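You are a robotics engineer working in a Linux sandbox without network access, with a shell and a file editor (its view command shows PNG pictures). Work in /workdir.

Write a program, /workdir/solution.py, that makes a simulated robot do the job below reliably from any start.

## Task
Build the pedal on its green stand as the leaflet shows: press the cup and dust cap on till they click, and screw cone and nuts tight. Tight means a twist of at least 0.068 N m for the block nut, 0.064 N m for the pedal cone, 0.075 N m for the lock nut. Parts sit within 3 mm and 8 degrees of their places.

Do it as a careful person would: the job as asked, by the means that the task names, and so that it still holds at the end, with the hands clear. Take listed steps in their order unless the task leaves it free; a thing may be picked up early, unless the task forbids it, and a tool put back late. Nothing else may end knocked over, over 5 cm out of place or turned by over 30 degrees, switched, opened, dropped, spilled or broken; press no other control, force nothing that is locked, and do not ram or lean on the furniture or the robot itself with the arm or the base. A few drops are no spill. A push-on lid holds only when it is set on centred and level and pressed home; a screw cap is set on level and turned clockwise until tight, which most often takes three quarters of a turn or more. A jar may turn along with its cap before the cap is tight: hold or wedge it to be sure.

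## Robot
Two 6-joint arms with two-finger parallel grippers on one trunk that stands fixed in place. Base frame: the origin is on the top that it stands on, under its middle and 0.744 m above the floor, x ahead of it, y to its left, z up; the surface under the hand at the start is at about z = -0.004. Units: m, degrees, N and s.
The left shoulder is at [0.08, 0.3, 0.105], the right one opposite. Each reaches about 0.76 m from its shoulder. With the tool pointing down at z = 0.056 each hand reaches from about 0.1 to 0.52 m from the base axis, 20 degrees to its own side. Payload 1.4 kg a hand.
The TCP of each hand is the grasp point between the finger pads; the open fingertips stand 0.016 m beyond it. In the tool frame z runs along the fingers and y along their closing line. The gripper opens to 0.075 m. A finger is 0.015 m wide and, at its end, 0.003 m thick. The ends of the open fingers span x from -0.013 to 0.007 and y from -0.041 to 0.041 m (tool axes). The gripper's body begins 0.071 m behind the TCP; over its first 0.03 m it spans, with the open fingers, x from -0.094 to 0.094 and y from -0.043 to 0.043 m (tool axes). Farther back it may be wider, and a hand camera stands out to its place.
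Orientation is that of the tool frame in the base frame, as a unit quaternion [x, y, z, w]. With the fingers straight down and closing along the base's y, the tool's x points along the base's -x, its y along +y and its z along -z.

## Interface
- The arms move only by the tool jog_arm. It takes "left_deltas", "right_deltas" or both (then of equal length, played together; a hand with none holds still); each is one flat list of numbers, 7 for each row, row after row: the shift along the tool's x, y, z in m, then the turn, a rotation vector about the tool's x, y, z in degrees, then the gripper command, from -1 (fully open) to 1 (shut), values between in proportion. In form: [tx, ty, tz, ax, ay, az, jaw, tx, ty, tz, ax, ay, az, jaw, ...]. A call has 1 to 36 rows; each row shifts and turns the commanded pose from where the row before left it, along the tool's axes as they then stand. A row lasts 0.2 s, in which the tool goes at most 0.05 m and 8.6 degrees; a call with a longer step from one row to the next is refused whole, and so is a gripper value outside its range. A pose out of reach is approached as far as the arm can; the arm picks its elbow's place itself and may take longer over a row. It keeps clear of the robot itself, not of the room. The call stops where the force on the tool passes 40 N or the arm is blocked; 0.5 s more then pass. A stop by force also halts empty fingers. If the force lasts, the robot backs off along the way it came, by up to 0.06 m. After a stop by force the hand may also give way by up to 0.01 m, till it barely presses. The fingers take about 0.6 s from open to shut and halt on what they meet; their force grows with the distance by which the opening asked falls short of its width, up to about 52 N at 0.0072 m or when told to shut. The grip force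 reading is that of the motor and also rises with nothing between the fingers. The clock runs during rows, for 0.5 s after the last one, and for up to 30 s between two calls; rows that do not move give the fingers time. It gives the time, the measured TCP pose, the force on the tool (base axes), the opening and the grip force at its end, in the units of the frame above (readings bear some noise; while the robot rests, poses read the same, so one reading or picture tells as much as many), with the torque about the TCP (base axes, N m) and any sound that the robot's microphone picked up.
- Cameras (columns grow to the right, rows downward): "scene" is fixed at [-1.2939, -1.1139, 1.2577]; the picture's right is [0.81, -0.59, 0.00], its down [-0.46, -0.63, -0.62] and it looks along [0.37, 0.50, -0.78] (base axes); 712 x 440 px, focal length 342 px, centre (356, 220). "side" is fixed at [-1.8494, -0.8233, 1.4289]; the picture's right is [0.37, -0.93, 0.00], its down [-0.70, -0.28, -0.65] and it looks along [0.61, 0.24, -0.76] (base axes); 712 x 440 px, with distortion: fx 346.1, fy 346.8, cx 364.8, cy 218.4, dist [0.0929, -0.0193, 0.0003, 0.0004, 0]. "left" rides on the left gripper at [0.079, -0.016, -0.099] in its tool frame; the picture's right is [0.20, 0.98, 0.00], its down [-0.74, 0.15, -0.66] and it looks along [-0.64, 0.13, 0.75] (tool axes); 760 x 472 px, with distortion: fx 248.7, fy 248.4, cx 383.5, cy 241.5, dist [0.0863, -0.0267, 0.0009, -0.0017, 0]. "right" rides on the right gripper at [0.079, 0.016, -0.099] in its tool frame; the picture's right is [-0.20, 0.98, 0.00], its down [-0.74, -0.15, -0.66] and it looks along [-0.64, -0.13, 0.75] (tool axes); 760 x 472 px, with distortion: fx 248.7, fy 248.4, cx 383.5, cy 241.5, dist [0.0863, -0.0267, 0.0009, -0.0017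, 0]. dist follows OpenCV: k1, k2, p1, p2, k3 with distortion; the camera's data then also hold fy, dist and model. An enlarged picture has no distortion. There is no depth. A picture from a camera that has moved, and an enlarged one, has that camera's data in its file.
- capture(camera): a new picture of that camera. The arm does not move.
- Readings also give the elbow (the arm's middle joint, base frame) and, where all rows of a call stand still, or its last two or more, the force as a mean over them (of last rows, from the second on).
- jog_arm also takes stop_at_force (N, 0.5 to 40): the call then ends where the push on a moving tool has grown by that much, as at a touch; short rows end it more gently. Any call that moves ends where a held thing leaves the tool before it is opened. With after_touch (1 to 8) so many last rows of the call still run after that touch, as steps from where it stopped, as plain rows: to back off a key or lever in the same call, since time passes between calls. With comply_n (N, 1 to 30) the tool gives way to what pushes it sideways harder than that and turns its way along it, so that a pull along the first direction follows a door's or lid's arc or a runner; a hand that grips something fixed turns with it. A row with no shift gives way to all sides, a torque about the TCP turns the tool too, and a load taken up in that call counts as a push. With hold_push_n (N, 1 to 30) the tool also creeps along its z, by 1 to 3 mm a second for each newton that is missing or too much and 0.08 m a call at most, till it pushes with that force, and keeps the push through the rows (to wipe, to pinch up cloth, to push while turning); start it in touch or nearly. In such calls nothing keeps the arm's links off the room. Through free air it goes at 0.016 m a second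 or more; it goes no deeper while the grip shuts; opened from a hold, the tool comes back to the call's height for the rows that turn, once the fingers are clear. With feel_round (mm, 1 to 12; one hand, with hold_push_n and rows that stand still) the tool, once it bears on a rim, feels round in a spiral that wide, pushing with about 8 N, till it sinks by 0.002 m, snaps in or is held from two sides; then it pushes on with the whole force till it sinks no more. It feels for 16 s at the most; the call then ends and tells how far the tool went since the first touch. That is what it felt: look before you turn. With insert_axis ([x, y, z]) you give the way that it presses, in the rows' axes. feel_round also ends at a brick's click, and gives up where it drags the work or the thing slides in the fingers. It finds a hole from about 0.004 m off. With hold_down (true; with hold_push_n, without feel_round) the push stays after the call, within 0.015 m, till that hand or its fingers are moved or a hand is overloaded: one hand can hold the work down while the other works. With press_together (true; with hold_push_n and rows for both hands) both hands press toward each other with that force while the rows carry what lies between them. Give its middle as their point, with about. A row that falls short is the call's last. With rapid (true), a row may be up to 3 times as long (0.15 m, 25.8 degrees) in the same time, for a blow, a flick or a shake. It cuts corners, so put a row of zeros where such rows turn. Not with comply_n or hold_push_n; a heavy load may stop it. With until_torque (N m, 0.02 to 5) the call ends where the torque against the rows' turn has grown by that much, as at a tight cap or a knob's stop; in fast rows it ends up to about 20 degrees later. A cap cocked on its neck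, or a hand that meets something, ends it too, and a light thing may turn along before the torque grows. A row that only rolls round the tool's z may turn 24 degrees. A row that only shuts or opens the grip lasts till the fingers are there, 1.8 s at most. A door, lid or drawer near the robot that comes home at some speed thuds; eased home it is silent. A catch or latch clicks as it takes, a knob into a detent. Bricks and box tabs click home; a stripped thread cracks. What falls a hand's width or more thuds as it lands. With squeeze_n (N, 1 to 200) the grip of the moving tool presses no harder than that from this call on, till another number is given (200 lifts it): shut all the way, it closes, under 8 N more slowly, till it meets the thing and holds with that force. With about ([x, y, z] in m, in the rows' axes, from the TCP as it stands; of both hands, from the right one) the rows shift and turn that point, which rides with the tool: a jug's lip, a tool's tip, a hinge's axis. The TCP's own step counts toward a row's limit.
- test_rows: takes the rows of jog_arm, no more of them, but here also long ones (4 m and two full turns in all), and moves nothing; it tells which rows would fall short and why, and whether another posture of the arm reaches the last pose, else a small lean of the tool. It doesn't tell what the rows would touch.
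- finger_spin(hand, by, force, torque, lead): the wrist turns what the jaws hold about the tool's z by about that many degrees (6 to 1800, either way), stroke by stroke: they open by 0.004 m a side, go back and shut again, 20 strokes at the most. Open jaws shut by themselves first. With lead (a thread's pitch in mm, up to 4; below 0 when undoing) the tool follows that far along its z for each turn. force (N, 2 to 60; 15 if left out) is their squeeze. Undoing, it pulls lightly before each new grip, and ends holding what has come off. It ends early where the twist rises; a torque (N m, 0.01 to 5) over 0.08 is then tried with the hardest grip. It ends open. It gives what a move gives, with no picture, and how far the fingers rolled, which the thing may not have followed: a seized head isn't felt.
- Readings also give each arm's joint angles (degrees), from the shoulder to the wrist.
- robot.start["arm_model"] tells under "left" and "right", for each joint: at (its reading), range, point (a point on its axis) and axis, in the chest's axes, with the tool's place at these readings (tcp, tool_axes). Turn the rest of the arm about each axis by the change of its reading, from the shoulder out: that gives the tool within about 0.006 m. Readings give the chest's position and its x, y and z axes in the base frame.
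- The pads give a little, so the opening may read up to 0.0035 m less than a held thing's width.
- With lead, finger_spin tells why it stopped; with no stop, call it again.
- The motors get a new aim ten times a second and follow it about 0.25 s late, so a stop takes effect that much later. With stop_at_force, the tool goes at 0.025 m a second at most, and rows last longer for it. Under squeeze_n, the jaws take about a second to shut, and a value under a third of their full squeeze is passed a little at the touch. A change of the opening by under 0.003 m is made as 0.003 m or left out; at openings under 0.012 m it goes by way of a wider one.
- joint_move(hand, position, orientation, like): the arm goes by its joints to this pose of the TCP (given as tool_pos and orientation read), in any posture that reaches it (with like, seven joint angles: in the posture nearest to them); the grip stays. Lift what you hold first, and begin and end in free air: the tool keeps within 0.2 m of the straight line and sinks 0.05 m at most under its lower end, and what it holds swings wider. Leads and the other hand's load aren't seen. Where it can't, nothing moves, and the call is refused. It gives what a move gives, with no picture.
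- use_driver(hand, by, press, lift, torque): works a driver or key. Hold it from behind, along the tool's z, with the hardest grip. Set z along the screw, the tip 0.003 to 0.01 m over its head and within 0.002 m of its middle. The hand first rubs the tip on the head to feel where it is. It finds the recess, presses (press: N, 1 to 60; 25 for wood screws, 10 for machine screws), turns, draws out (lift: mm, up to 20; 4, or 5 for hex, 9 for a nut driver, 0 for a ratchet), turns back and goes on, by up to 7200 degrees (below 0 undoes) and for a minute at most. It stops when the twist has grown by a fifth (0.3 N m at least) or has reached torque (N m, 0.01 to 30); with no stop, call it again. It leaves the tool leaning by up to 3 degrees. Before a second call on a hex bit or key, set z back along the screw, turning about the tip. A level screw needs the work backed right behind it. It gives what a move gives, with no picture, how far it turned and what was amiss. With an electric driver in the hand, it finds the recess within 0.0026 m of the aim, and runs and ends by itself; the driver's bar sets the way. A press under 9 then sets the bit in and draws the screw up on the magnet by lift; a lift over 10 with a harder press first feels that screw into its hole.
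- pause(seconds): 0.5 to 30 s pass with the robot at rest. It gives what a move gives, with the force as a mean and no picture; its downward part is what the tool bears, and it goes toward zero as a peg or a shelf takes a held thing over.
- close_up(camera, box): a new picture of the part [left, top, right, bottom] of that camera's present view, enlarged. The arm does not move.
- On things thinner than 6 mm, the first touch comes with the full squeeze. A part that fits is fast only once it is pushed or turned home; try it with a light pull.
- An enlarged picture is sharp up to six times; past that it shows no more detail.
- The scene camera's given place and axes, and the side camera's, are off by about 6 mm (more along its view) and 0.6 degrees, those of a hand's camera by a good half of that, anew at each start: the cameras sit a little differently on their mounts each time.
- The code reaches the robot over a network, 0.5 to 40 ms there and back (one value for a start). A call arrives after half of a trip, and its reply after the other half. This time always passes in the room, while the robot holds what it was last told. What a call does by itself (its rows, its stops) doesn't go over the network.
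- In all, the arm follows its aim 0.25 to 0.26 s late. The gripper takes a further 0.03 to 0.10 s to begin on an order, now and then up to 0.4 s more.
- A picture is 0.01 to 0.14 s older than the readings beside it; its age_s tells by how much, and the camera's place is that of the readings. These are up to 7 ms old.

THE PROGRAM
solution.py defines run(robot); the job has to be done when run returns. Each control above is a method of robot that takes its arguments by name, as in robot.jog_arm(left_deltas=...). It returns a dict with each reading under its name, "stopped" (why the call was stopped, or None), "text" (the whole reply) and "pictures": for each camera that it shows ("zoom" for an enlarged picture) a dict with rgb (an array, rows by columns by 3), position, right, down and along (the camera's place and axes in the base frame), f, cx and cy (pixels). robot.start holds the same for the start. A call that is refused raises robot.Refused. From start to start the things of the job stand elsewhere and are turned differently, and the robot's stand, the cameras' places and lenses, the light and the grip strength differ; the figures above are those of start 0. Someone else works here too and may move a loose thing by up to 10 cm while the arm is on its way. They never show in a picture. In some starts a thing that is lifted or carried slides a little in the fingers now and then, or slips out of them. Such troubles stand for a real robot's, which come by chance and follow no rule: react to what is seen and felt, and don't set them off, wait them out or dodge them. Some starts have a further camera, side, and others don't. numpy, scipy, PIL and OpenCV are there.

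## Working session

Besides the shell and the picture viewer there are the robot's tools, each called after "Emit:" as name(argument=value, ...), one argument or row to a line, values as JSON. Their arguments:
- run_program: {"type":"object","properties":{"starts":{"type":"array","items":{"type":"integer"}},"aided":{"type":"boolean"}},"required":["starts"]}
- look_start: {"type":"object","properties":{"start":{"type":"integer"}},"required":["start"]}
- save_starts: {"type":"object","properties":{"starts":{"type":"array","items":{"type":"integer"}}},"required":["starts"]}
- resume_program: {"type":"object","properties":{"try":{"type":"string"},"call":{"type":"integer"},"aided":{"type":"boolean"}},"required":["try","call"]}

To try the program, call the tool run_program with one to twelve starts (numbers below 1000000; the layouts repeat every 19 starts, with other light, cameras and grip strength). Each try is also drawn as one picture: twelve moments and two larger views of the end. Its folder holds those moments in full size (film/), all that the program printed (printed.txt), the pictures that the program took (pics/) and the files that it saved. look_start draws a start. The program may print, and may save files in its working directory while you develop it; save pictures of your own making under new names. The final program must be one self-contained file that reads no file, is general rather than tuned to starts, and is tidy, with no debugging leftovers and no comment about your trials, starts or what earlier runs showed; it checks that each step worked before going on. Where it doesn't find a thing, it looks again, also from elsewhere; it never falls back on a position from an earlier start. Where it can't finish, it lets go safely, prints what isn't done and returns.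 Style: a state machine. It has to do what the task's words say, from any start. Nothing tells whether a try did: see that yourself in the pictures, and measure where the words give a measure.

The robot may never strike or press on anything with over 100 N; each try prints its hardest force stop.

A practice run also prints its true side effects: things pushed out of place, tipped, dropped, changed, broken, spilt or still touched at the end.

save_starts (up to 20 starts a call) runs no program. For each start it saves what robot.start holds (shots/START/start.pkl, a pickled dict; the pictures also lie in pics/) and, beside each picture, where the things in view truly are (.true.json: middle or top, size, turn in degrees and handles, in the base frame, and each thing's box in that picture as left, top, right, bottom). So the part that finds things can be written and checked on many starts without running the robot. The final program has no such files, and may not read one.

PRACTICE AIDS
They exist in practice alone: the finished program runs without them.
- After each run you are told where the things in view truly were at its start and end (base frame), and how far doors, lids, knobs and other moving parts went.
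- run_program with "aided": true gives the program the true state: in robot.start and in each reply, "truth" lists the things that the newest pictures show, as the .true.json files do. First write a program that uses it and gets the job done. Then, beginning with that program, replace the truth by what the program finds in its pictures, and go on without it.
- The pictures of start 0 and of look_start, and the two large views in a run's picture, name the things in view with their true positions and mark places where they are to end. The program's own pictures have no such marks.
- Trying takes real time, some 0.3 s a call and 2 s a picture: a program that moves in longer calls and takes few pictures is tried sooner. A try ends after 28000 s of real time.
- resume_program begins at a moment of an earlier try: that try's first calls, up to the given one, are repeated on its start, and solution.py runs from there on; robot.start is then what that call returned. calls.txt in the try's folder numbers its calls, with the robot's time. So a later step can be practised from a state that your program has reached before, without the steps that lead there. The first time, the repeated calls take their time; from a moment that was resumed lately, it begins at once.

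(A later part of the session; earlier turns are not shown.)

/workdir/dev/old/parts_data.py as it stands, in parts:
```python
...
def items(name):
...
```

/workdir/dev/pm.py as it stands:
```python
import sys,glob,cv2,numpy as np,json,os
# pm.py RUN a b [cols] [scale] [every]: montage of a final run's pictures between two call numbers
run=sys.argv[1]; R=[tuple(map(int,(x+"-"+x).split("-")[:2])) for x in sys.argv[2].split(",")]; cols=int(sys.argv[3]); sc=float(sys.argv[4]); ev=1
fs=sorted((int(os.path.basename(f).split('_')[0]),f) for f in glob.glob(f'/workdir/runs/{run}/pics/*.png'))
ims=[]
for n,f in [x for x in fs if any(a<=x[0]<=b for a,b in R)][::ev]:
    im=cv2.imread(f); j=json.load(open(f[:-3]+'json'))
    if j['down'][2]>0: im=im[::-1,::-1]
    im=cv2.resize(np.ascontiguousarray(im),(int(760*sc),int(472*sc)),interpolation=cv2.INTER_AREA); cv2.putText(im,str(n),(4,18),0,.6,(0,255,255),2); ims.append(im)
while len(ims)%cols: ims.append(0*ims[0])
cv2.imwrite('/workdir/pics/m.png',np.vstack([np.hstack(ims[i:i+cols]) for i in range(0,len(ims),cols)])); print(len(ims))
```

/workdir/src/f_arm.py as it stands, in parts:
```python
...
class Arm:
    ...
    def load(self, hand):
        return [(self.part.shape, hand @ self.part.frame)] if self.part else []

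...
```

```bash
cd /workdir && cat src/k_skill.py
```

```text
from j_plan import *


# ---------------------------------------------------------------- handling parts

AT_PART = np.diag([1, 1, 1, 0.02, 0.02, 0.02])
CLICKS = "click", "snap"


class Handler:
    """Picks parts up, regrips them and threads them on, guided by both hand cameras."""

    def __init__(self, cell, gauge):
        self.cell, self.gauge = cell, gauge

    def shows(self, arm, part):
        """Whether a part shows about where it is thought to be."""
        spins = [HERE] if part.holder else part.kind.spins(10 * DEG)
        if self.gauge.inspect(arm, part, spins):
            return True
        part.doubt = part.doubt + (slip(part, 2) if part.holder else resting_doubt(part.kind, part.frame, 7 * MM))
        self.gauge.loosen(arm, 2)
        return self.gauge.inspect(arm, part, spins)

    def keep_track(self, part, descent):
        """Makes sure, once a part is in view, that it is so near to its planned place that the descent holds good."""
        camera = descent.arm.camera()
        if camera.inside(camera.project(apply(part.place, part.shape.corners))).mean() < 0.4:
            return
        if not self.shows(descent.arm, part):
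            if not (part.holder or part.step):
                part.lose()
            raise Setback(f"the {part.kind.name} is not where it was")
        moved = difference(descent.hand_at(part), descent.hand)
        if not part.holder and norm(moved / np.repeat([15 * MM, 18 * DEG], 3)) > 1:
            raise Setback(f"the {part.kind.name} has moved")

    def take(self, part, descent):
        """Comes up to a part in stages, with a look after each, and closes the fingers on it."""
        arm, way = descent.arm, descent.way
        arm.set_opening(descent.opening if part.holder else arm.WIDEST)
        self.cell.enter(descent)
        self.gauge.loosen(arm, 3 if part.holder else 0)
        clear = (apply(descent.place, part.shape.corners) @ way).max() - (apply(descent.hand, TIP_CORNERS) @ way).min()
        for gap, tolerance in ((clear + 8 * MM, 2 * MM), (2 * MM, 1.5 * MM)):
            self.keep_track(part, descent)
            arm.set_opening(descent.opening)
            goal = descent.hand_at(part)
            goal = shifted(goal, min(gap, (arm.hand - goal)[:3, 3] @ way) * way)
            arm.glide(goal)
            arm.settle(goal, apply(goal, PAD), AT_PART, tolerance)
        for attempt in range(4):
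            self.gauge.inspect(arm, part)
            goal = descent.hand_at(part)
            miss = arm.miss(goal, apply(goal, PAD), AT_PART)
            if attempt == 3 or miss < 0.8 * MM:
                break
            arm.settle(goal, apply(goal, PAD), AT_PART, 0.6 * MM)
        if miss > 5 * MM:
            raise Setback(f"the fingers do not get to the {part.kind.name}")
        part.frame = skewed(part, part.frame, descent.skew)
        self.grasp(arm, part, descent.grip)

    def grasp(self, arm, part, grip):
        frame = inverse(arm.hand) @ part.place
        arm.set_opening(0, squeeze_n=part.kind.squeeze)
        trace("  grasp", arm.side, difference(frame, grip.frame) / np.repeat([MM, DEG], 3), "width", arm.width, grip.width, arm.reply[arm.side + "_grip_force"])  # DEV
        if not arm.holds(grip.width):
            raise Setback(f"the fingers missed the {part.kind.name}")
        frame = shifted(frame, -EY * apply(frame, apply(inverse(grip.frame), PAD))[1])
        part.pass_to(arm, upright_grip(part.kind, Grip(frame, grip.band)).frame)
        part.band, part.doubt = grip.band, slip(part, 1.0)

    def check_hold(self, arm):
        """Makes sure that the fingers still hold their part, and looks how it sits in them."""
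        part = arm.part
        if not arm.holds(part.band.width * MM):
            raise Setback(f"the {part.kind.name} has left the fingers")
        part.doubt = part.doubt + slip(part, 1.0)
        seen = self.gauge.inspect(arm, part)  # DEV
        trace("  hold", seen, arm.width, part.frame[:3, 3] / MM, part.frame[:3, 2].round(3)); return  # DEV
        self.gauge.inspect(arm, part)

    def pick(self, part, descent):
        arm = descent.arm
        self.cell.make_room(descent)
        self.take(part, descent)
        arm.glide(shifted(arm.hand, 14 * MM * EZ), 4 * MM, free=False)
        arm.back_out()
        self.check_hold(arm)

    def hand_over(self, part, angles, descent):
        giver, taker = part.holder, descent.arm
        self.cell.park(taker, [angles])
        self.cell.travel(giver, angles)
        self.check_hold(giver)
        self.take(part, descent)
        retreat = parting_way(giver.hand, taker.hand)
        giver.way_out = retreat, giver.hand[:3, 3] + 30 * MM * retreat
        giver.let_go(giver.width + 14 * MM)
        giver.back_out()
        taker.back_out()
        self.check_hold(taker)

    def set_down(self, part, descent):
        arm, planned = descent.arm, part.frame
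        self.cell.make_room(descent)
        self.cell.enter(descent)
        self.check_hold(arm)
        hand = descent.hand @ planned @ inverse(part.frame)
        arm.glide(shifted(hand, 8 * MM * EZ))
        arm.glide(shifted(hand, -2.5 * MM * EZ), 2 * MM, free=False)
        part.pass_to(None, descent.place)
        part.doubt = resting_doubt(part.kind, part.frame, 5 * MM)
        arm.let_go(arm.width + 8 * MM)
        arm.set_opening(descent.opening)
        arm.back_out()

    # threading on

    def post_watcher(self, arm, places, shunned):
        """Brings the other arm to see a part at the first of its places from aside, but from no shunned spot."""
        watcher, middle = arm.twin, places[0][:3, 3]
        hands = [place @ inverse(arm.part.frame) for place in places]
        sight = unit((hands[0] @ arm.mount)[:2, 3] - middle[:2])
        stations = [angles for angles in map(arm.reach, hands) if angles is not None]
        worker = [body for angles in stations for body in arm.bodies(angles)[:7]]

        def cost(offsets, postures):
            distance, away = np.linalg.norm(offsets, axis=1), np.linalg.norm(postures - watcher.angles, axis=1)
            return (5 * distance + 2.5 * (np.abs(unit(offsets[:, :2]) @ sight) - 0.35) ** 2
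                    + 2 * (offsets[:, 2] / distance - 0.35) ** 2 + 0.05 * away
                    + sum(unit(offsets) @ unit(spot - middle) > np.cos(16 * DEG) for spot in shunned))

        def full_cost(angles):
            camera = watcher.camera(watcher.real.forward(angles), self.cell.things()[2:] + worker[:7])
            points = visible_edges([(arm.part.shape, places[0])], camera.eye)[0]
            shown = camera.sees(points[points[:, 2] < middle[2] + 30 * MM]).mean()
            return cost(camera.eye[None] - middle, angles[None])[0] - 1.6 * min(shown, 0.55)

        watcher.set_opening(watcher.WIDEST)
        points = middle + np.array([(0, 0, -16), (14, 0, 0), (-14, 0, 0), (0, 14, 0), (0, -14, 0), (0, 0, 20)]) * MM
        postures = self.cell.viewpoints(watcher, points, cost, self.cell.furniture + worker[2:7], also=worker)
        postures = (angles for angles in postures if watcher.allowed_beside(angles, stations))
        self.cell.go_to_any(watcher, sorted(itertools.islice(postures, 40), key=full_cost)[self.cell.setbacks:])

    def measure(self, arm, sliding=0.25):
        arm.part.doubt = arm.part.doubt + slip(arm.part, sliding)
        return self.gauge.measure(arm.part, self.cell.arms)

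    def hand_for(self, descent, place):
        """The hand's pose that has the held part at place, turned no more from the planned one than is needed."""
        part, planned = descent.arm.part, descent.hand[:3, :3]
        hand = place @ inverse(part.frame)
        if part.kind.swivels:
            axes = rotation(0.5 * rotation_vector(hand[:3, :3] @ planned.T) * (1, 1, 0)) @ planned
            return pose(place[:3, 3] - axes @ part.frame[:3, 3], axes)
        if part.kind.keyed:
            return hand
        return turned(hand, EZ * wrap(heading(planned[:, 1]) - heading(hand[:3, 1])), place[:3, 3])

    def line_up(self, descent, place, weights, tolerance):
        """Brings the held part to a place in free air until the cameras see it there."""
        arm = descent.arm
        for attempt in range(8):
            goal = self.hand_for(descent, place)
            if norm(arm.part.place[:3, 3] - place[:3, 3]) > 4 * MM:
                arm.glide(goal, 5 * MM)
            arm.settle(goal, place[:3, 3], weights, 0.8 * tolerance)
            self.measure(arm)
            if arm.miss(self.hand_for(descent, place), place[:3, 3], weights) < tolerance * (1 + 0.15 * attempt):
                break

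    def thread_on(self, descent, mouth, gaps):
        """Gets the held part past a mouth. The elbow alone makes the last move, so that it runs true."""
        arm, part = descent.arm, descent.arm.part
        hand, jacobian = arm.real.jacobian(arm.angles)
        way = lever(part.place[:3, 3] - hand[:3, 3]) @ jacobian[:, 2]
        lean = 0.006 if part.kind.swivels else 0.015
        weights = np.diag([1, 1, 0.3, lean, lean, 0.03 if part.kind is PLATE else 0.006])
        weights[:2, 2] = -way[:2] / way[2]
        for gap in gaps:
            self.line_up(descent, nudged(mouth, way * gap / way[2]), weights, max(0.18 * gap, 0.45 * MM))
        arm.drive([arm.angles + np.eye(6)[2] * (mouth[2, 3] - 4 * MM - part.place[2, 3]) / way[2]], free=False)
        for attempt in range(5):
            trace("  entering")  # DEV
            seen, off = self.measure(arm, 0.6), part.place[:3, 3] - mouth[:3, 3]
            if seen and off[2] < -2 * MM and norm(off[:2]) < (4 * MM if part.kind in (BARREL, CAP) else 2.5 * MM):
                return True
            if attempt < 4:
                place = shifted(mouth, -4 * MM * EZ - 0.4 * MM * attempt * unit(off * (1, 1, 0)))
                arm.nudge(self.hand_for(descent, place), place[:3, 3], AT_PART, free=False)
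        arm.glide(shifted(arm.hand, (mouth[2, 3] + 4 * MM - part.place[2, 3]) * EZ), 4 * MM, free=False)
        self.measure(arm, 1.0)
        return False

    def lower(self, descent, place):
        """Slides the held part down in stages, each of which presses only lightly on whatever stops it."""
        arm, part = descent.arm, descent.arm.part
        for stage in itertools.count():
            goal = shifted(place, max(0.0, part.place[2, 3] - place[2, 3] - min(8 + 6 * stage, 20) * MM) * EZ)
            arm.glide(self.hand_for(descent, goal), 4 * MM, free=False)
            if goal[2, 3] == place[2, 3] or part.place[2, 3] > goal[2, 3] + 4 * MM:
                return

    def put_on(self, part, step, descent):
        """Threads the held part on, slides it down as far as it goes and lets go of it."""
        arm, planned = descent.arm, part.frame
        self.cell.make_room(descent)
        self.cell.enter(descent)
        self.check_hold(arm)
        if norm(difference(part.frame, planned) / np.repeat([2.5 * MM, 9 * DEG], 3)) > 1 + part.kind.height / (40 * MM):
            raise Setback(f"the {part.kind.name} has slid in the fingers")
        entrance, shunned = step.frame((step.mouths[-1] + 3) * MM, descent.yaw), []
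        while len(shunned) < 3:
            self.post_watcher(arm, [entrance, descent.place, part.place], shunned)
            if any(arm.twin in self.measure(arm) for _ in range(2)):
                break
            trace("  REPOST")  # DEV
            shunned.append(arm.twin.camera().eye)
        for height in np.array(step.mouths) * MM:
            mouth, gaps = step.frame(height, descent.yaw), np.array([8, 2.5]) * MM
            if height < step.mouths[0] * MM:
                self.lower(descent, shifted(mouth, 3 * MM * EZ))
                gaps = [1.5 * MM]
            if not any(self.thread_on(descent, mouth, stages) for stages in (gaps, gaps[-1:], gaps[-1:])):
                raise Setback(f"the {part.kind.name} does not go on")
            trace("  entered True")  # DEV
        for attempt in range(6):
            self.lower(descent, shifted(descent.place, min(attempt, 2) * 0.8 * MM * level(2.4 * attempt) - 1 * MM * EZ))
            self.measure(arm, 0.6)
            if part.place[2, 3] < descent.place[2, 3] + 2.5 * MM:
                break
        off = part.place[:3, 3] - descent.place[:3, 3]
        if off[2] > max(4 * MM, (step.mouths[-1] * MM - descent.place[2, 3]) / 2) or norm(off[:2]) > 9 * MM:
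            raise Setback(f"the {part.kind.name} does not slide down")
        self.gauge.teach(arm)
        part.build_in(step, part.place[2, 3], heading(part.place[:3, 0]))
        arm.let_go(arm.width + 8 * MM)
        arm.back_out()

    # checking

    def find_on_pedal(self, part, heights, arms):
        """Looks for a part at each of the heights on its rod or spindle in turn, and tells whether it shows."""
        yaw = heading(part.frame[:3, 0])
        for height in heights:
            part.frame = part.step.frame(height, yaw)
            part.doubt = spread(np.array([0.6, 0.6, 0.7 if part.kind is CAGE else 2]) * MM, np.array([2, 2, 5]) * DEG)
            if self.gauge.measure(part, arms, part.kind.spins(10 * DEG) if part.kind is not PLATE else [HERE]) \
                    and part.frame[2, 3] > (part.step.seat - 3) * MM:
                return True
        part.frame = part.step.frame(heights[0], yaw)
        return False

    def look_down(self, part):
        """Brings a camera to where it looks steeply down on a part, from a side chosen by chance. Gives its arm."""
        def cost(offsets, _):
            too_steep = unit(offsets)[:, 2] > np.cos(16 * DEG)  # to tell the part's height
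            return np.linalg.norm(offsets - best, axis=1) + 0.1 * too_steep

        points = part.frame[:3, 3] + np.array([(15, 0, 0), (-15, 0, 0), (0, 15, 0), (0, -15, 0), (0, 0, 25)]) * MM
        best = 0.15 * EZ + 0.07 * level(self.cell.random.uniform(0, 2 * np.pi))
        for arm in sorted(self.cell.arms, key=lambda arm: norm(arm.foot)):
            self.cell.park(arm.twin)
            arm.set_opening(arm.WIDEST)
            if self.cell.go_to_any(arm, self.cell.viewpoints(arm, points, cost, self.cell.furniture)):
                return arm
        raise Setback(f"no camera gets a view of the {part.kind.name}")

    def locate_built(self, part):
        """Measures a part that has been let go of on the pedal, and tells whether it is there."""
        rest, released = part.step.rest * MM, part.frame[2, 3]
        heights = np.arange(rest, released + 2 * MM, 3 * MM) if released > rest else [released]
        trace("  released")  # DEV
        if part.kind is not CAGE and self.find_on_pedal(part, heights, self.cell.arms):
            return True
        return any(self.find_on_pedal(part, tried, [self.look_down(part)])
                   for tried in (heights[:1], heights[:1], heights, heights))

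    def sits_well(self, part):
        askew = part.kind.keyed and abs(wrap(heading(part.frame[:3, 0]), np.pi / 2)) > 5.5 * DEG
        return part.frame[2, 3] < (part.step.rest + 2.5) * MM and not askew
```

```bash
cd /workdir && cat src/n_job.py
```

```text
from m_search import *


# ---------------------------------------------------------------- the state machine

class State(enum.Enum):
    SET_UP = enum.auto()
    DECIDE = enum.auto()
    FIND = enum.auto()
    PICK = enum.auto()
    PUT_ON = enum.auto()
    REGRIP = enum.auto()
    CHECK = enum.auto()
    FIX = enum.auto()
    NEXT_STEP = enum.auto()
    RECOVER = enum.auto()
    FINISH = enum.auto()
    DONE = enum.auto()


class Job:
    """Works through the leaflet. Each state is the method of its name: it gives the next state or raises a Setback."""
    PATIENCE = 14  # setbacks in one step
    MOST_GRIPS = 9  # of one part

    def __init__(self, robot):
        self.troubles = Setback, robot.Refused, ValueError, cv2.error
        self.cell = Cell(robot)
        self.planner, gauge = Planner(self.cell), Gauge(self.cell)
        self.handler, self.fixer = Handler(self.cell, gauge), Fixer(self.cell, gauge, self.planner)
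        self.finder = Finder(self.cell)
        self.steps = list(STEPS)
        self.part = None
        self.calibrated = False
        self.grips = self.reseatings = 0

    def run(self):
        state = State.SET_UP
        state = getattr(self, "first", state)  # DEV
        while state is not State.DONE:
            try:
                watch(self, state)  # DEV
                state = getattr(self, state.name.lower())()
            except self.troubles as trouble:
                watch(self, state, trouble)  # DEV
                print(f"{state.name}: {trouble}")
                self.cell.setbacks += 1
                self.planner.daring |= isinstance(trouble, Impasse)
                state = State.RECOVER if self.cell.setbacks < self.PATIENCE else State.FINISH

    @property
    def step(self):
        return self.steps[0]

    def set_up(self):
        for arm in self.cell.arms:
            if not self.cell.raise_arm(arm):
                print(f"The {arm.side} arm is caught on something.")
                return State.FINISH
        self.cell.find_board()
        for arm in self.cell.arms:
            self.cell.calibrate(arm)
            self.cell.park(arm)
        self.calibrated, self.cell.setbacks = True, 0
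        return State.DECIDE

    def candidates(self):
        return [part for part in self.cell.parts
                if part.kind is self.step.kind and part.step in (None, self.step) and part.frame is not None]

    def decide(self):
        self.part = next((part for part in self.candidates() if part.holder or part.step), None)
        if self.part:
            return State.PUT_ON if self.part.holder else State.CHECK
        return State.FIND if self.finder.missing(self.step.kind) else State.PICK

    def find(self):
        for part in self.finder.missing():
            if part.kind is self.step.kind and part.last_seen is not None \
                    and norm(part.last_seen[:2] - self.step.frame()[:2, 3]) < 12 * MM:
                part.build_in(self.step, min(part.last_seen[2], self.step.mouths[0] * MM), 0)
                if self.handler.locate_built(part):
                    return State.DECIDE
                part.lose()
        self.finder.search([self.cell.peg(step)[:3, 3] if part.last_seen is None else part.last_seen
                            for step, part in zip(STEPS, self.cell.parts) if part.frame is None])
        if self.finder.missing(self.step.kind):
            self.cell.setbacks += 2
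            raise Setback(f"the {self.step.kind.name} is nowhere to be seen")
        return State.PICK

    def pick(self):
        parts = [self.part] if self.part else self.candidates()
        for part in parts:
            self.cell.ground(part)
        self.part, descent = self.planner.fetching(parts, self.planner.building(parts[0], self.step))
        if descent is None:
            for part in parts:
                if not part.step:
                    part.lose()
            raise Impasse(f"no arm can take the {self.step.kind.name}")
        self.grips += 1
        self.handler.pick(self.part, descent)
        return State.PUT_ON

    def put_on(self):
        descent = self.planner.delivering(self.part, self.step)
        if descent is None:
            return State.REGRIP if self.grips < self.MOST_GRIPS else State.FINISH
        self.cell.hush()
        self.handler.put_on(self.part, self.step, descent)
        return State.CHECK

    def regrip(self):
        part, arm, held = self.part, self.part.holder, grip_of(self.part)
        building = self.planner.building(part, self.step)
        meeting = self.planner.handing(arm, part, held, building) if self.cell.setbacks % 4 < 3 else None
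        descent = None
        if not meeting:
            descent = self.planner.setting_down(arm, part, held, building) or self.planner.setting_down(arm, part, held)
        if not (meeting or descent):  # the other hand may hold it anyhow, to hand it back in a better grip
            anyhow = [(arm.twin, grip) for grip in grips(part.kind.bands, Planner.LEANS + Planner.ODD_LEANS)]
            meeting, descent = self.planner.handing(arm, part, held, anyhow), self.planner.putting_away(part)
        if not (meeting or descent):
            raise Impasse(f"the {part.kind.name} cannot be regripped")
        self.grips += 1
        if meeting:
            self.handler.hand_over(part, *meeting)
            return State.PUT_ON
        self.handler.set_down(part, descent)
        self.planner.daring = False
        return State.PICK

    def check(self):
        part = self.part
        if self.handler.locate_built(part):
            if not self.handler.sits_well(part) and self.reseatings < 2:
                self.reseatings += 1
                return State.PICK
        elif part.kind is not CAGE or self.cell.heard("thud"):  # the cup may well hide the cage
            part.lose()
            raise Setback(f"the {part.kind.name} is not on the pedal")
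        return State.FIX if self.step.fixing else State.NEXT_STEP

    def fix(self):
        getattr(self.fixer, self.step.fixing)(self.part)
        self.cell.follow_stand()
        return State.NEXT_STEP

    def next_step(self):
        step = self.steps.pop(0)
        self.part.frame = step.frame(yaw=0 if step.kind is PLATE else heading(self.part.frame[:3, 0]))
        self.cell.setbacks = self.grips = self.reseatings = 0
        self.planner.daring = False
        print(f"The {step.kind.name} is in place.")
        return State.DECIDE if self.steps else State.FINISH

    def free(self, arm):
        """Takes stock of what an arm holds, opens it if that is nothing, and backs it out of any tight place."""
        arm.rest()
        if arm.part and not arm.holds(arm.part.band.width * MM):
            arm.part.lose()
        if not arm.part and arm.opening < arm.width + 2 * MM:
            arm.let_go(min(arm.width + 8 * MM, arm.WIDEST))
        arm.back_out()

    def recover(self):
        if not self.calibrated:
            return State.SET_UP
        for arm in sorted(self.cell.arms, key=lambda arm: arm.part is not None):
            self.free(arm)
        if self.cell.setbacks % 3 == 2:
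            self.cell.follow_stand()
        return State.DECIDE

    def put_away(self, arm):
        descent = arm.part and self.planner.putting_away(arm.part)
        if descent:
            self.handler.set_down(arm.part, descent)

    def finish(self):
        actions = (self.free, self.put_away, self.free, self.cell.park) if self.calibrated else ()
        for action, arm in itertools.product(actions, self.cell.arms):
            try:
                action(arm)
            except self.troubles as trouble:
                print(f"FINISH: {trouble}")
        print("Not done: " + ", ".join(step.kind.name for step in self.steps) if self.steps else "The pedal is built.")
        return State.DONE


def run(robot):
    Job(robot).run()
def watch(*a): pass  # DEV
```

```bash
cd /workdir && cat src/m_search.py src/i_gauge.py
```

```text
from l_fix import *


# ---------------------------------------------------------------- looking for parts

def silhouette(view, shape, frame):
    mask = np.zeros(view.size[::-1], np.uint8)
    cv2.fillConvexPoly(mask, cv2.convexHull(np.round(view.project(apply(frame, shape.corners))).astype(np.int32)), 1)
    return mask


@dataclass
class Verdict:
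    """What a thing may be, and how it then lies."""
    sureness: float
    kind: Kind
    frame: np.ndarray


def likeliest(verdicts):
    """The verdicts that come close to the surest one, which is put first."""
    verdicts = sorted(verdicts, key=lambda verdict: -verdict.sureness)
    return [verdict for verdict in verdicts if verdict.sureness > verdicts[0].sureness - 0.22]


class Finder:
    """Looks for parts: on their pegs, and wherever something shows that is not the wood of board and table."""
    AREA = np.array([0.48, 0.32])
    SPOTS = np.array(list(itertools.product(np.arange(-0.44, 0.45, 0.04), np.arange(-0.28, 0.29, 0.04), [0.01])))
    RANGE = 0.34
    GROUND = (BOARD, TABLE, PEG)

    def __init__(self, cell):
        self.cell = cell
        self.woods = {arm: {} for arm in cell.arms}

    def missing(self, kind=None):
        return [part for part in self.cell.parts if part.frame is None and kind in (None, part.kind)]

    def taken(self, verdict):
        """Whether a part that is already known lies in the place of this one."""
        middle = apply(verdict.frame, verdict.kind.shape.middle[None])
        return any(part.shape.box_gap(apply(inverse(part.place), middle))[0] < 2 * MM
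                   for part in self.cell.parts if part.frame is not None)

    def refit(self, view, kind, frames):
        reach = 10 * MM * view.focal[0] / norm(frames[0][:3, 3] - view.eye)
        return best_fit(view, [(kind.shape, HERE)], frames, reach, lambda frame: resting_doubt(kind, frame, 4 * MM))

    def accept(self, rivals):
        """Takes note of a thing, after more looks at it from low down if the verdicts on it are close."""
        for _ in range(3):
            skew = 0.12 * level(self.cell.random.uniform(0, 2 * np.pi)) - 0.06 * EZ
            arm = len(rivals) > 1 and self.visit(rivals[0].frame[:3, 3] * (1, 1, 0), skew)
            if arm:
                view = self.cell.look(arm, apply(rivals[0].frame, rivals[0].kind.shape.corners), self.GROUND, border=20)
                for rival in rivals:
                    rival.sureness += self.refit(view, rival.kind, [rival.frame]).merit
                rivals = likeliest(rivals)
                trace("  again", view.n, [(r.kind.name, r.frame[2, 2].round(1).item(), round(r.sureness, 2)) for r in rivals])  # DEV
        for part in self.missing(rivals[0].kind)[:1]:
            part.frame, part.doubt = rivals[0].frame, resting_doubt(part.kind, rivals[0].frame, 4 * MM)
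            trace("  FOUND", part.kind.name, apply(part.frame, part.shape.middle) / MM, part.frame[:3, 2].round(2))  # DEV

    def patches(self, arm, view, oddness):
        """The patches of a picture that are unlike the wood, each with whether most of it shows."""
        grid = np.stack(np.meshgrid(*(np.arange(1.5, size, 4) for size in view.size)), axis=-1)
        ground = on_level(view, grid.reshape(-1, 2), 1 * MM)
        free = (np.abs(ground[:, :2]) < self.AREA).all(axis=1) & ~hidden(ground, view.eye, view.blockers, 3.5 * MM)
        tone, inward = cv2.GaussianBlur(view.tone, (0, 0), 0.8), self.cell.inward(ground)
        for name, zone in (("board", inward > 10 * MM), ("table", inward < -20 * MM)):
            samples = view.sample(tone, grid).reshape(-1, 3)[zone & free]
            if len(samples) > 600:
                mean, covariance = np.median(samples, axis=0), np.diag([0.12, 0.04, 0.02]) ** 2
                for _ in range(3):
                    misfit = (np.linalg.solve(covariance, (samples - mean).T).T * (samples - mean)).sum(axis=1)
                    usual = samples[misfit <= max(10, np.percentile(misfit, 20))]
                    mean, covariance = usual.mean(axis=0), np.cov(usual.T) + np.diag([0.08, 0.02, 0.01]) ** 2
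                self.woods[arm][name] = mean, np.linalg.cholesky(np.linalg.inv(covariance))
        mask = free = cv2.resize(free.reshape(grid.shape[:2]).astype(np.uint8), view.size,
                                 interpolation=cv2.INTER_NEAREST)
        for mean, whitening in self.woods[arm].values():
            mask = mask & (np.linalg.norm((tone - mean) @ whitening, axis=2) > oddness)
        for operation, size in ((cv2.MORPH_CLOSE, 7), (cv2.MORPH_OPEN, 7)):
            mask = cv2.morphologyEx(mask, operation, cv2.getStructuringElement(cv2.MORPH_ELLIPSE, (size, size)))
        count, labels = cv2.connectedComponents(mask)
        inner = cv2.erode(free, np.ones((5, 5), np.uint8), borderValue=0)
        return [(labels == k, inner[labels == k].mean() > 0.72) for k in range(1, count)]

    def laid(self, view, pixel, kind, tilt):
        """The frames of a part that shows at the pixel and lies at that tilt on the board or on the table."""
        attitudes, frames = kind.attitudes(tilt, 12 * DEG), []
        for floor, least, most in ((0, -10 * MM, np.inf), (TABLE_LEVEL, -np.inf, 0)):
            spot = on_level(view, pixel, floor + apply(attitudes[0], kind.shape.middle)[2])[0]
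            if least < self.cell.inward(spot) < most or floor and not frames:
                frames += [shifted(attitude, (*spot[:2], floor)) for attitude in attitudes]
        return frames

    def fit_resting(self, view, spot, kind, tilt):
        """The best fit of a part at that tilt that covers the spot in the picture."""
        bodies, pixel, scale = [(kind.shape, HERE)], view.project(spot)[0], view.focal[0] / norm(spot - view.eye)
        if kind in (BARREL, BLOCK):  # of a long thing, only one end may stand out
            places = [place for frame in self.laid(view, pixel, kind, tilt)
                      for place in view.slide(placed(bodies, frame), kind.shape.radius * scale, 4)]
            pixel = pixel + max(places, key=lambda place: place[0], default=(0, 0))[1]
        return best_fit(view, bodies, self.laid(view, pixel, kind, tilt), 10 * MM * scale,
                        lambda frame: resting_doubt(kind, frame, 10 * MM))

    def oddity(self, arm, kind, frame, tones):
        """How much speaks against a thing with these tones being a part of that kind which lies at frame."""
        dark = np.percentile(tones[:, 0], 75) < max(mean[0] for mean, _ in self.woods[arm].values()) - 0.45
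        warmth, greenness = np.median(tones[:, 1:], axis=0)
        pegs = [self.cell.peg(step) for step in STEPS if step.kind is kind and step.pegged]
        astray = pegs and all(norm(peg[:3, 3] - frame[:3, 3]) > 15 * MM + kind.height for peg in pegs) \
            and all(part.last_seen is None for part in self.missing(kind))
        return (0.3 * (kind is not CONE and dark != (kind is BLOCK)) + 0.6 * (greenness > max(0.12, warmth / 2))
                + 0.3 * bool(astray) + 0.1 * (not self.missing(kind)) + 0.06 * (abs(frame[2, 2]) < 0.9))

    def identify(self, arm, wide, patch, view, spot):
        """The likeliest verdicts on a patch of the wide picture, by the enlarged view of it."""
        verdicts, size = [], np.sqrt(patch.sum() / np.pi) * apply(inverse(wide.frame), spot)[2] / wide.focal[0]
        for kind in dict.fromkeys(part.kind for part in self.cell.parts if not part.step):
            for tilt in kind.rests if size < 2 * kind.shape.radius else ():
                fit = self.fit_resting(view, spot, kind, tilt)
                cover, core = silhouette(wide, kind.shape, fit.frame), silhouette(view, kind.shape, fit.frame)
                tones = view.tone[cv2.erode(core, np.ones((7, 7), np.uint8)) > 0]
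                if fit.merit > 0.33 and cover.any() and len(tones):
                    explained = cv2.dilate(cover, np.ones((7, 7), np.uint8))[patch].mean()
                    filled = 0.6 if kind is BARREL else patch[cover > 0].mean()
                    sure = fit.merit + 0.6 * explained + 0.3 * filled - self.oddity(arm, kind, fit.frame, tones)
                    verdicts.append(Verdict(sure, kind, fit.frame))
                    self.told.append((sure, "%s%d %.2f (m%.2f e%.2f f%.2f o%.2f)" % (kind.name, tilt, sure, fit.merit, explained, filled, self.oddity(arm, kind, fit.frame, tones))))  # DEV
        return likeliest(verdicts)

    def on_pegs(self, arm, wide):
        """The likeliest verdicts on each missing part that shows on its peg."""
        for step in STEPS:
            kind, frame = step.kind, self.cell.peg(step)
            corners = apply(frame, kind.shape.corners)
            if self.missing(kind) and step.pegged and norm(frame[:3, 3] - wide.eye) < self.RANGE \
                    and wide.sees(corners + MM * EZ, 10).mean() > 0.85:
                view = self.cell.look(arm, corners, self.GROUND, border=16)
                fits = [self.refit(view, kind, [frame @ way_up @ spin for spin in kind.spins(10 * DEG)])
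                        for way_up in (HERE, turned_over(kind))[:2 - kind.reversible]]
                rivals = likeliest(Verdict(fit.merit, kind, fit.frame) for fit in fits)
                trace("  peg", view.n, kind.name, [round(fit.merit, 2) for fit in fits], (fits[0].frame[:3, 3] - frame[:3, 3]) / MM)  # DEV
                if rivals[0].sureness > 0.42:
                    wide.blockers.append((kind.shape, rivals[0].frame))
                    yield rivals

    def scan(self, arm, oddness, certainty):
        """Examines all that is near the camera. Tells which spots it has seen, and where else something may be."""
        wide = self.cell.look(arm, without=self.GROUND)
        leads, things = [], list(self.on_pegs(arm, wide))
        for patch, whole in self.patches(arm, wide, oddness):
            ground = on_level(wide, np.argwhere(patch)[:, ::-1], 8 * MM)
            spot, known = ground.mean(axis=0), [(rivals[0].kind.shape, rivals[0].frame) for rivals in things]
            if norm(np.ptp(ground, axis=0)) > 0.22 or hidden(spot[None], wide.eye, known, 3 * MM).any():
                continue
            if not whole or norm(spot - wide.eye) > self.RANGE + 0.04:
                leads += [spot] * bool(whole)
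                continue
            view = self.cell.look(arm, ground, self.GROUND, border=45)
            self.told = []  # DEV
            rivals = self.identify(arm, wide, patch, view, spot)
            trace("  patch", view.n, (spot / MM).round(), [t for _, t in sorted(self.told)[:-3:-1]])  # DEV
            if rivals and rivals[0].sureness > certainty:
                things.append(rivals)
        seen = np.linalg.norm(self.SPOTS - wide.eye, axis=1) < self.RANGE
        for offset in np.array([(28, 0, 0), (-28, 0, 0), (0, 28, 0), (0, -28, 0), (0, 0, 50)]) * MM:
            seen &= arm.camera().sees(self.SPOTS + offset)
        for rivals in things:
            if any(self.missing(verdict.kind) for verdict in rivals) and not self.taken(rivals[0]):
                self.accept(rivals)
        return seen & wide.sees(self.SPOTS), leads

    def visit(self, spot, skew):
        """Brings a camera above the spot, and toward skew from it. Gives the arm, or None if none can see the spot."""
        for arm in sorted(self.cell.arms, key=lambda arm: abs(norm(arm.foot - spot) - 0.3)):
            def cost(offsets, postures):
                away = np.linalg.norm(postures - arm.angles, axis=1)
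                return 9 * np.linalg.norm(offsets - skew - 0.21 * EZ, axis=1) + 0.2 * away

            goals = self.cell.viewpoints(arm, spot + np.array([(-20, -20, 0), (20, 20, 0), (0, 0, 30)]) * MM, cost,
                                         [(STAND, HERE), *self.cell.furniture])
            goals = [goal for goal in itertools.islice(goals, 3)
                     if norm(arm.camera(arm.real.forward(goal)).eye - spot) < self.RANGE]
            if goals:
                self.cell.park(arm.twin)
                arm.set_opening(arm.WIDEST)
                if self.cell.go_to_any(arm, goals):
                    return arm
        return None

    def search(self, hints):
        """Scans the table, from the hints outward and more keenly each round, until no part is missing."""
        for oddness, certainty in ((4.3, 1.3), (3.6, 1.25), (3.0, 1.19)):
            unseen, leads = np.ones(len(self.SPOTS), bool), list(hints)
            if oddness < 4 and (self.missing(CUP) or self.missing(CAP)):  # the one may have been taken for the other
                for part in self.cell.parts:
                    if part.kind in (CUP, CAP) and part.frame is not None and not part.step:
                        part.lose()
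            while self.missing() and unseen.any():
                remoteness = np.linalg.norm(self.SPOTS[:, None, :2] - np.array(leads)[:, :2], axis=2).min(axis=1)
                remoteness += 0.2 * np.linalg.norm(self.SPOTS * (1, 2, 0), axis=1)
                index = np.argmin(np.where(unseen, remoteness, np.inf))
                arm = self.visit(self.SPOTS[index], 0.07 * level(self.cell.random.uniform(0, 2 * np.pi)))
                unseen &= np.linalg.norm(self.SPOTS - self.SPOTS[index], axis=1) > 0.045
                trace("  visit", self.SPOTS[index], arm and arm.side, unseen.sum())  # DEV
                if arm:
                    seen, found = self.scan(arm, oddness, certainty)
                    unseen, leads = unseen & ~seen, leads + found
from h_cell import *


# ---------------------------------------------------------------- measuring

def slip(part, size):
    """The doubt about a held part that may have slid and turned between the pads."""
    carry, turn = lever(part.frame[:3, 3] - PAD), np.array([6, 9, 6] if part.kind.swivels else [1.2, 2, 1.2])
    return carry @ spread(size * np.array([1, 0.3, 1]) * MM, np.minimum(size * turn, 12) * DEG) @ carry.T


def coppery(view, frame):
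    """Whether the washer's colour shows at frame; by its outline alone, the bare cone can pass for it."""
    rings = [radius * level(turn * DEG) + z * EZ for radius, z in ((6.2, 1.45), (8.1, 0.75)) for turn in ALL_ROUND]
    points = apply(frame, np.array(rings) * MM)
    pixels = view.project(points[~hidden(points, view.eye, [(STAND, HERE), (WASHER.shape, frame)], 0)])
    return len(pixels) > 0 and np.percentile(view.sample(view.tone, pixels[None])[0, :, 1], 65) > 0.5


class Gauge:
    """A Kalman filter over the slack of both arms and the pose of one part, fed with close pictures."""
    SLACK = spread(1.5 * MM, 0.35 * DEG)
    PLAY = 0.09 * DEG
    JITTER = spread(0.06 * MM, 0.02 * DEG)
    RANGING = 0.012  # the share by which a thing's size in one picture may mislead about its distance
    OWN_RANGING = 0.2  # for a small part in the camera's own hand, where every picture misleads alike
    PIVOTS = (0, -10, 10, -20, 20, -32, 32, -45, 45)
    TIPS = np.array([(0, 0, 165), (-26, 0, 148), (26, 0, 148), (-26, 0, 122), (26, 0, 122)]) * MM

    def __init__(self, cell):
        self.cell = cell
        self.covariance = block_diag(self.SLACK, self.SLACK, self.SLACK)
        self.marks = {arm: -np.inf for arm in cell.arms}
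        self.part = self.doubt = None
        self.firm = False  # whether the holder's own camera last saw the part sit where it should

    def _slot(self, arm):
        return slice(0, 6) if arm is self.cell.arms[0] else slice(6, 12)

    def _carried(self, arm, frame):
        """How the state moves a frame that rides with an arm's hand."""
        rows = np.zeros((6, 18))
        if arm:
            rows[:, self._slot(arm)] = lever(frame[:3, 3] - arm.hand[:3, 3])
        return rows

    def _catch_up(self, part):
        """Allows for the arms' moves since the last picture, and for a new part or a new doubt about it."""
        if part and (part is not self.part or part.doubt is not self.doubt):
            self.covariance = block_diag(self.covariance[:12, :12], part.doubt)
        self.part = part
        for arm in self.cell.arms:
            slot, kept = self._slot(arm), np.exp((self.marks[arm] - arm.travelled) / (250 * MM))
            play = arm.real.jacobian(arm.angles)[1] * self.PLAY * (kept < 1)
            self.covariance[slot] *= kept
            self.covariance[:, slot] *= kept
            self.covariance[slot, slot] += (1 - kept ** 2) * self.SLACK + play @ play.T + self.JITTER
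            self.marks[arm] = arm.travelled

    def _fit(self, arm, view, bodies, guesses, rows):
        """Fits bodies at one of the guessed frames, which the state moves as rows tell."""
        view.frame = arm.hand @ arm.mount
        points = view.outline(placed(bodies, guesses[0]))[0]
        anchor = apply(inverse(guesses[0]), points.mean(axis=0)) if len(points) else bodies[0][0].middle
        doubt = rows @ self.covariance @ rows.T + self.JITTER / 10
        carry, sight = lever(guesses[0][:3, :3] @ anchor)[:3], apply(guesses[0], anchor) - view.eye
        reach = 3 * np.sqrt(np.linalg.eigvalsh(carry @ doubt @ carry.T)[-1]) / norm(sight)
        doubt[:3, :3] += np.outer(sight, sight) * self.RANGING ** 2
        fit = best_fit(view, bodies, guesses, min(6 + reach * view.focal[0], 150), lambda _: doubt, 3, anchor)
        self.told = "%.2f/%d %s" % (fit.score, fit.count, "" if fit.info is None else (carry @ difference(fit.frame, fit.expected) / MM).round(1))  # DEV
        return fit if fit.count >= 25 else Fit(fit.frame)

    def _absorb(self, fit, rows):
        gain = self.covariance @ rows.T @ inverse(fit.doubt)
        change = gain @ difference(fit.frame, fit.expected)
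        self.covariance = self.covariance - gain @ (fit.doubt - inverse(inverse(fit.doubt) + fit.info)) @ gain.T
        for arm in self.cell.arms:
            arm.slack = arm.slack + change[self._slot(arm)]
        self.part.frame = nudged(self.part.frame, change[12:])
        self.part.doubt = self.doubt = self.covariance[12:, 12:].copy()

    def _blockers(self, without):
        hands = [body for arm in self.cell.arms for body in arm.hand_bodies(arm.hand, arm.width)[:3]]
        parts = [part for part in self.cell.parts if part.frame is not None and part not in without]
        return hands + [(part.shape, part.place) for part in parts]

    def _see_pedal(self, arm, view):
        built = [part for part in self.cell.parts if part.step and part.kind in (PLATE, CUP) and part is not self.part]
        bodies, rows = [(STAND, HERE), *((part.shape, part.frame) for part in built)], -self._carried(arm, HERE)
        view.blockers = self._blockers(built)
        fit = self._fit(arm, view, bodies, [HERE], rows)
        trace("   pedal", view.n, arm.side, self.told)  # DEV
        if fit.score > 0.35:
            self._absorb(fit, rows)
        elif fit.count > 100:
            self.loosen(arm, 0.7)

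    def _see_part(self, arm, view, variations):
        part = self.part
        view.blockers = [(STAND, HERE), *self._blockers([part])]
        rows = self._carried(part.holder, part.place) - self._carried(arm, part.place)
        rows[:, 12:] = np.kron(np.eye(2), part.holder.hand[:3, :3] if part.holder else np.eye(3))
        fit = self._fit(arm, view, [(part.shape, HERE)], [part.place @ each for each in variations], rows)
        if fit.score and arm is part.holder and part.shape.radius < 12 * MM:
            sight = np.r_[apply(fit.frame, part.shape.middle) - view.eye, 0, 0, 0]
            fit.doubt = fit.doubt + np.outer(sight, sight) * self.OWN_RANGING ** 2
        trace("   part ", view.n, arm.side, self.told)  # DEV
        wanted = 0.75 * max(part.kind.clarity, part.clarity.get(arm, 0))
        if part.holder and fit.score < wanted:
            fit = self._find_again(arm, view, rows, fit)
        if arm is part.holder:
            self.firm = fit.score >= 0.85 * wanted
        if fit.score < 0.62 * part.kind.clarity or part.step and part.kind is WASHER and not coppery(view, fit.frame):
            return False
        part.frame = part.frame @ inverse(part.place) @ fit.expected
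        part.clarity[arm] = fit.score
        self._absorb(fit, rows)
        return True

    def _find_again(self, arm, view, rows, poor):
        """A clearly better fit, for a held part that has slid or a hand that is off; else the poor one."""
        part, hand, kept = self.part, self.part.holder.hand, self.covariance
        firm = self.firm and arm is not part.holder
        blind = part.holder if arm is not part.holder and part.kind in (BARREL, BLOCK) else None  # these hide the stand
        self.covariance = kept + block_diag(*(4 * self.SLACK * (each is blind) for each in self.cell.arms),
                                            slip(part, 1 if firm else 3))
        pivoted = [turned(part.place, hand[:3, 1] * turn * DEG, apply(hand, PAD))
                   for turn in ([0] if firm else self.PIVOTS)]
        fit = self._fit(arm, view, [(part.shape, HERE)], pivoted, rows)
        trace("   slid?", view.n, arm.side, self.told)  # DEV
        if fit.merit > poor.merit + 0.08 and (arm is part.holder or fit.merit > max(poor.merit + 0.15, 0.55)):
            return fit
        self.covariance = kept
        return poor

    def loosen(self, arm, size):
        """Adds to the doubt about where an arm is."""
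        self._catch_up(self.part)
        self.covariance[self._slot(arm), self._slot(arm)] += size ** 2 * self.SLACK

    def inspect(self, arm, part, variations=(HERE,)):
        """Improves a part's pose with one arm's camera, and tells whether the part shows there."""
        self._catch_up(part)
        corners, slot = apply(part.place, part.shape.corners), self._slot(arm).start
        doubt = part.doubt[0, 0] + self.covariance[slot, slot] * (arm is not part.holder)
        distance = norm(corners.mean(axis=0) - arm.camera().eye)
        view = arm.look(corners, border=arm.lens["f"] * (4 * MM + 3 * np.sqrt(doubt)) / distance)
        return self._see_part(arm, view, variations)

    def measure(self, part, arms, variations=(HERE,)):
        """Improves the pose of a part on or over the pedal, and tells with which arms' cameras it shows."""
        self._catch_up(part)
        corners = apply(part.place, part.shape.corners[(part.shape.corners[:, 2] < 30 * MM) | bool(part.step)])
        arms = [arm for arm in arms if arm.faces(corners)]
        views = {arm: arm.look(np.vstack([corners, self.TIPS]), border=15) for arm in arms}
        seen = []
        for arm in sorted(arms, key=lambda arm: arm is not part.holder):
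            if arm is not part.holder:
                self._see_pedal(arm, views[arm])
            if self._see_part(arm, views[arm], variations):
                seen.append(arm)
        if part.holder in views:
            self._see_pedal(part.holder, views[part.holder])
        trace("  at", part.place[:3, 3] / MM, "lean", part.place[:2, 2] / DEG, "yaw", round(heading(part.place[:3, 0]) / DEG, 1), "in hand", part.frame[:3, 3] / MM, part.frame[:3, 2].round(3))  # DEV
        return seen

    def teach(self, arm):
        """Lets an arm's linkage take over what is known of its slack."""
        hand, carry, slot = arm.hand, lever(arm.camera().eye - arm.hand[:3, 3]), self._slot(arm)
        arm.learn(arm.angles, hand @ arm.mount, np.linalg.inv(carry @ self.covariance[slot, slot] @ carry.T))
        arm.slack = difference(hand, arm.real.forward(arm.angles))
```

```bash
cd /workdir && python3 - <<'E'
import glob,os,json,numpy as np
run='040_start236'
fs=sorted((int(os.path.basename(f).split('_')[0]),f) for f in glob.glob(f'runs/{run}/pics/*.png'))
calls={int(l.split()[0]):l.split()[1:] for l in open(f'runs/{run}/calls.txt')}
print(json.load(open(fs[-1][1][:-3]+'json')))
out=[]
for n,f in fs:
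    if n<230: continue
    j=json.load(open(f[:-3]+'json'))
    out.append('%d%s@%s'%(n,os.path.basename(f).split('_')[1][0],calls.get(n,['?'])[0].split('.')[0]))
print(' '.join(out))
print(''.join({'jog_arm':'j','joint_move':'M','close_up':'z','capture':'C','pause':'p','test_rows':'t'}.get(v[2],'?')+(f'[{k}]' if k%50==0 else '') for k,v in calls.items()))
E
```

```text
{'position': [0.5111, 0.1856, 0.3285], 'right': [-0.9549, -0.2944, 0.0401], 'down': [-0.294, 0.9557, 0.0158], 'along': [-0.0429, 0.0033, -0.9991], 'f': 1302.1, 'cx': 387.1, 'cy': 464.7, 'age_s': 0.05}
232z@370 235z@372 239z@376 240z@377 249z@384 251z@385 252z@385 256z@389 257z@391 264z@402 265z@402 272z@423 273z@424 280z@429 281z@431 289z@439 290z@440 292z@442 293z@443 299z@448 300z@449 303z@451 304z@452 306z@454 312z@461 318z@479 327z@495 334z@499 341z@507 348z@510 353z@514 357z@522 361z@526 362z@527 366z@533 367z@533 372z@549 373z@549 375z@554 376z@555 384z@608 385z@609 387z@610 388z@611 390z@613 391z@614 395z@623 396z@625 401z@635 402z@637 406z@643 407z@673 410z@679 411z@680 423l@710 424z@740 429z@755 431z@757 432z@758 440z@800 444z@804 447z@816 450l@825 451z@827 452z@827 456z@841 457z@841 465l@890 470l@924 471z@926 476z@966 477z@972 484l@977 485z@978 489z@986 490z@992 498z@1034 502l@1037 507l@1053 508z@1053 531z@1139 533z@1169 534z@1174 541z@1178 544l@1182 547l@1191 548z@1194 549z@1194 553z@1206 554z@1207 562l@1232 566l@1240 567z@1248 568z@1252 573l@1254 574z@1284 578z@1299 579z@1299 586l@1307 587z@1307 591z@1310 592z@1311 594z@1314 596z@1315 605z@1322 609l@1325 611l@1327 615l@1330 616z@1331 621l@1337 622z@1337 626l@1341 627z@1343 628z@1374 630z@1376 635z@1381 645z@1389 654z@1398 656z@1399 658z@1401 666z@1408 673z@1415 680z@1426 690z@1439 697z@? 698z@? 707z@? 714z@? 721z@? 728z@? 732z@? 738z@? 740z@?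 742z@?
jjMjMjCjCjjCjCjCjtjztjztjztjztjztjztjztjztjztjztjz[50]jzpzpzpjzjzjztjtjztjztjztjztjztjztjztjztjztjztjzjz[100]jzjzjztjtjCzzzztjztjCzpzztjCzzzzztjCzztjCtjCzzzztj[150]tjzjtjjjjjjjztjjjjjjjzjjjjjjzjjjjjjzjjjjjjzjjjztjz[200]tjzztjjjjjjjzpzzjjjzzjjjjjzzjjjjjjzzjjjjjjzzjjjjjj[250]zzjzzjjjjjzzjjzzpztjtjzjtjjjztjjjjjjzjjjjjjzjjjjjj[300]zjjjjjjzjjjztjjzjtjzztjzztjjjzzjzzjjjjjjjzzjzzjzzj[350]jzzjjjjzzjjjzzjjzzpjpjtjjtjjCztjjzpzzpjjpjtjztjztj[400]ztjCzztjzzpjpjtjjCtjjCztjjzzpjpjtjCztjzzpjpjtjjztj[450]jCtjjCztjjppjpjtMjppjpjtMjjzpzzpjpjtjztjCtjCzztjzz[500]pjpjtjjCtjjCzztjjCztjjzzpjpjtjCztjzzpzpzppjpjtjjzt[550]jjCpCtjjCztjjCztjjCzzpztjjzjtjjjjjjjztjjjjjjjzpzpz[600]pjjjjjjzjjjjjjzjjjjjjzpjjpjjtjzjtjjjjzztjjjjjjjzjj[650]jjjjzjjjjjjzjjjjjjzjjjzppjtjzpzpzptjjjjjpjpjtj
```

```bash
cd /workdir && python3 dev/pm.py 040_start236 384-560 7 0.3
```

```text
56
```

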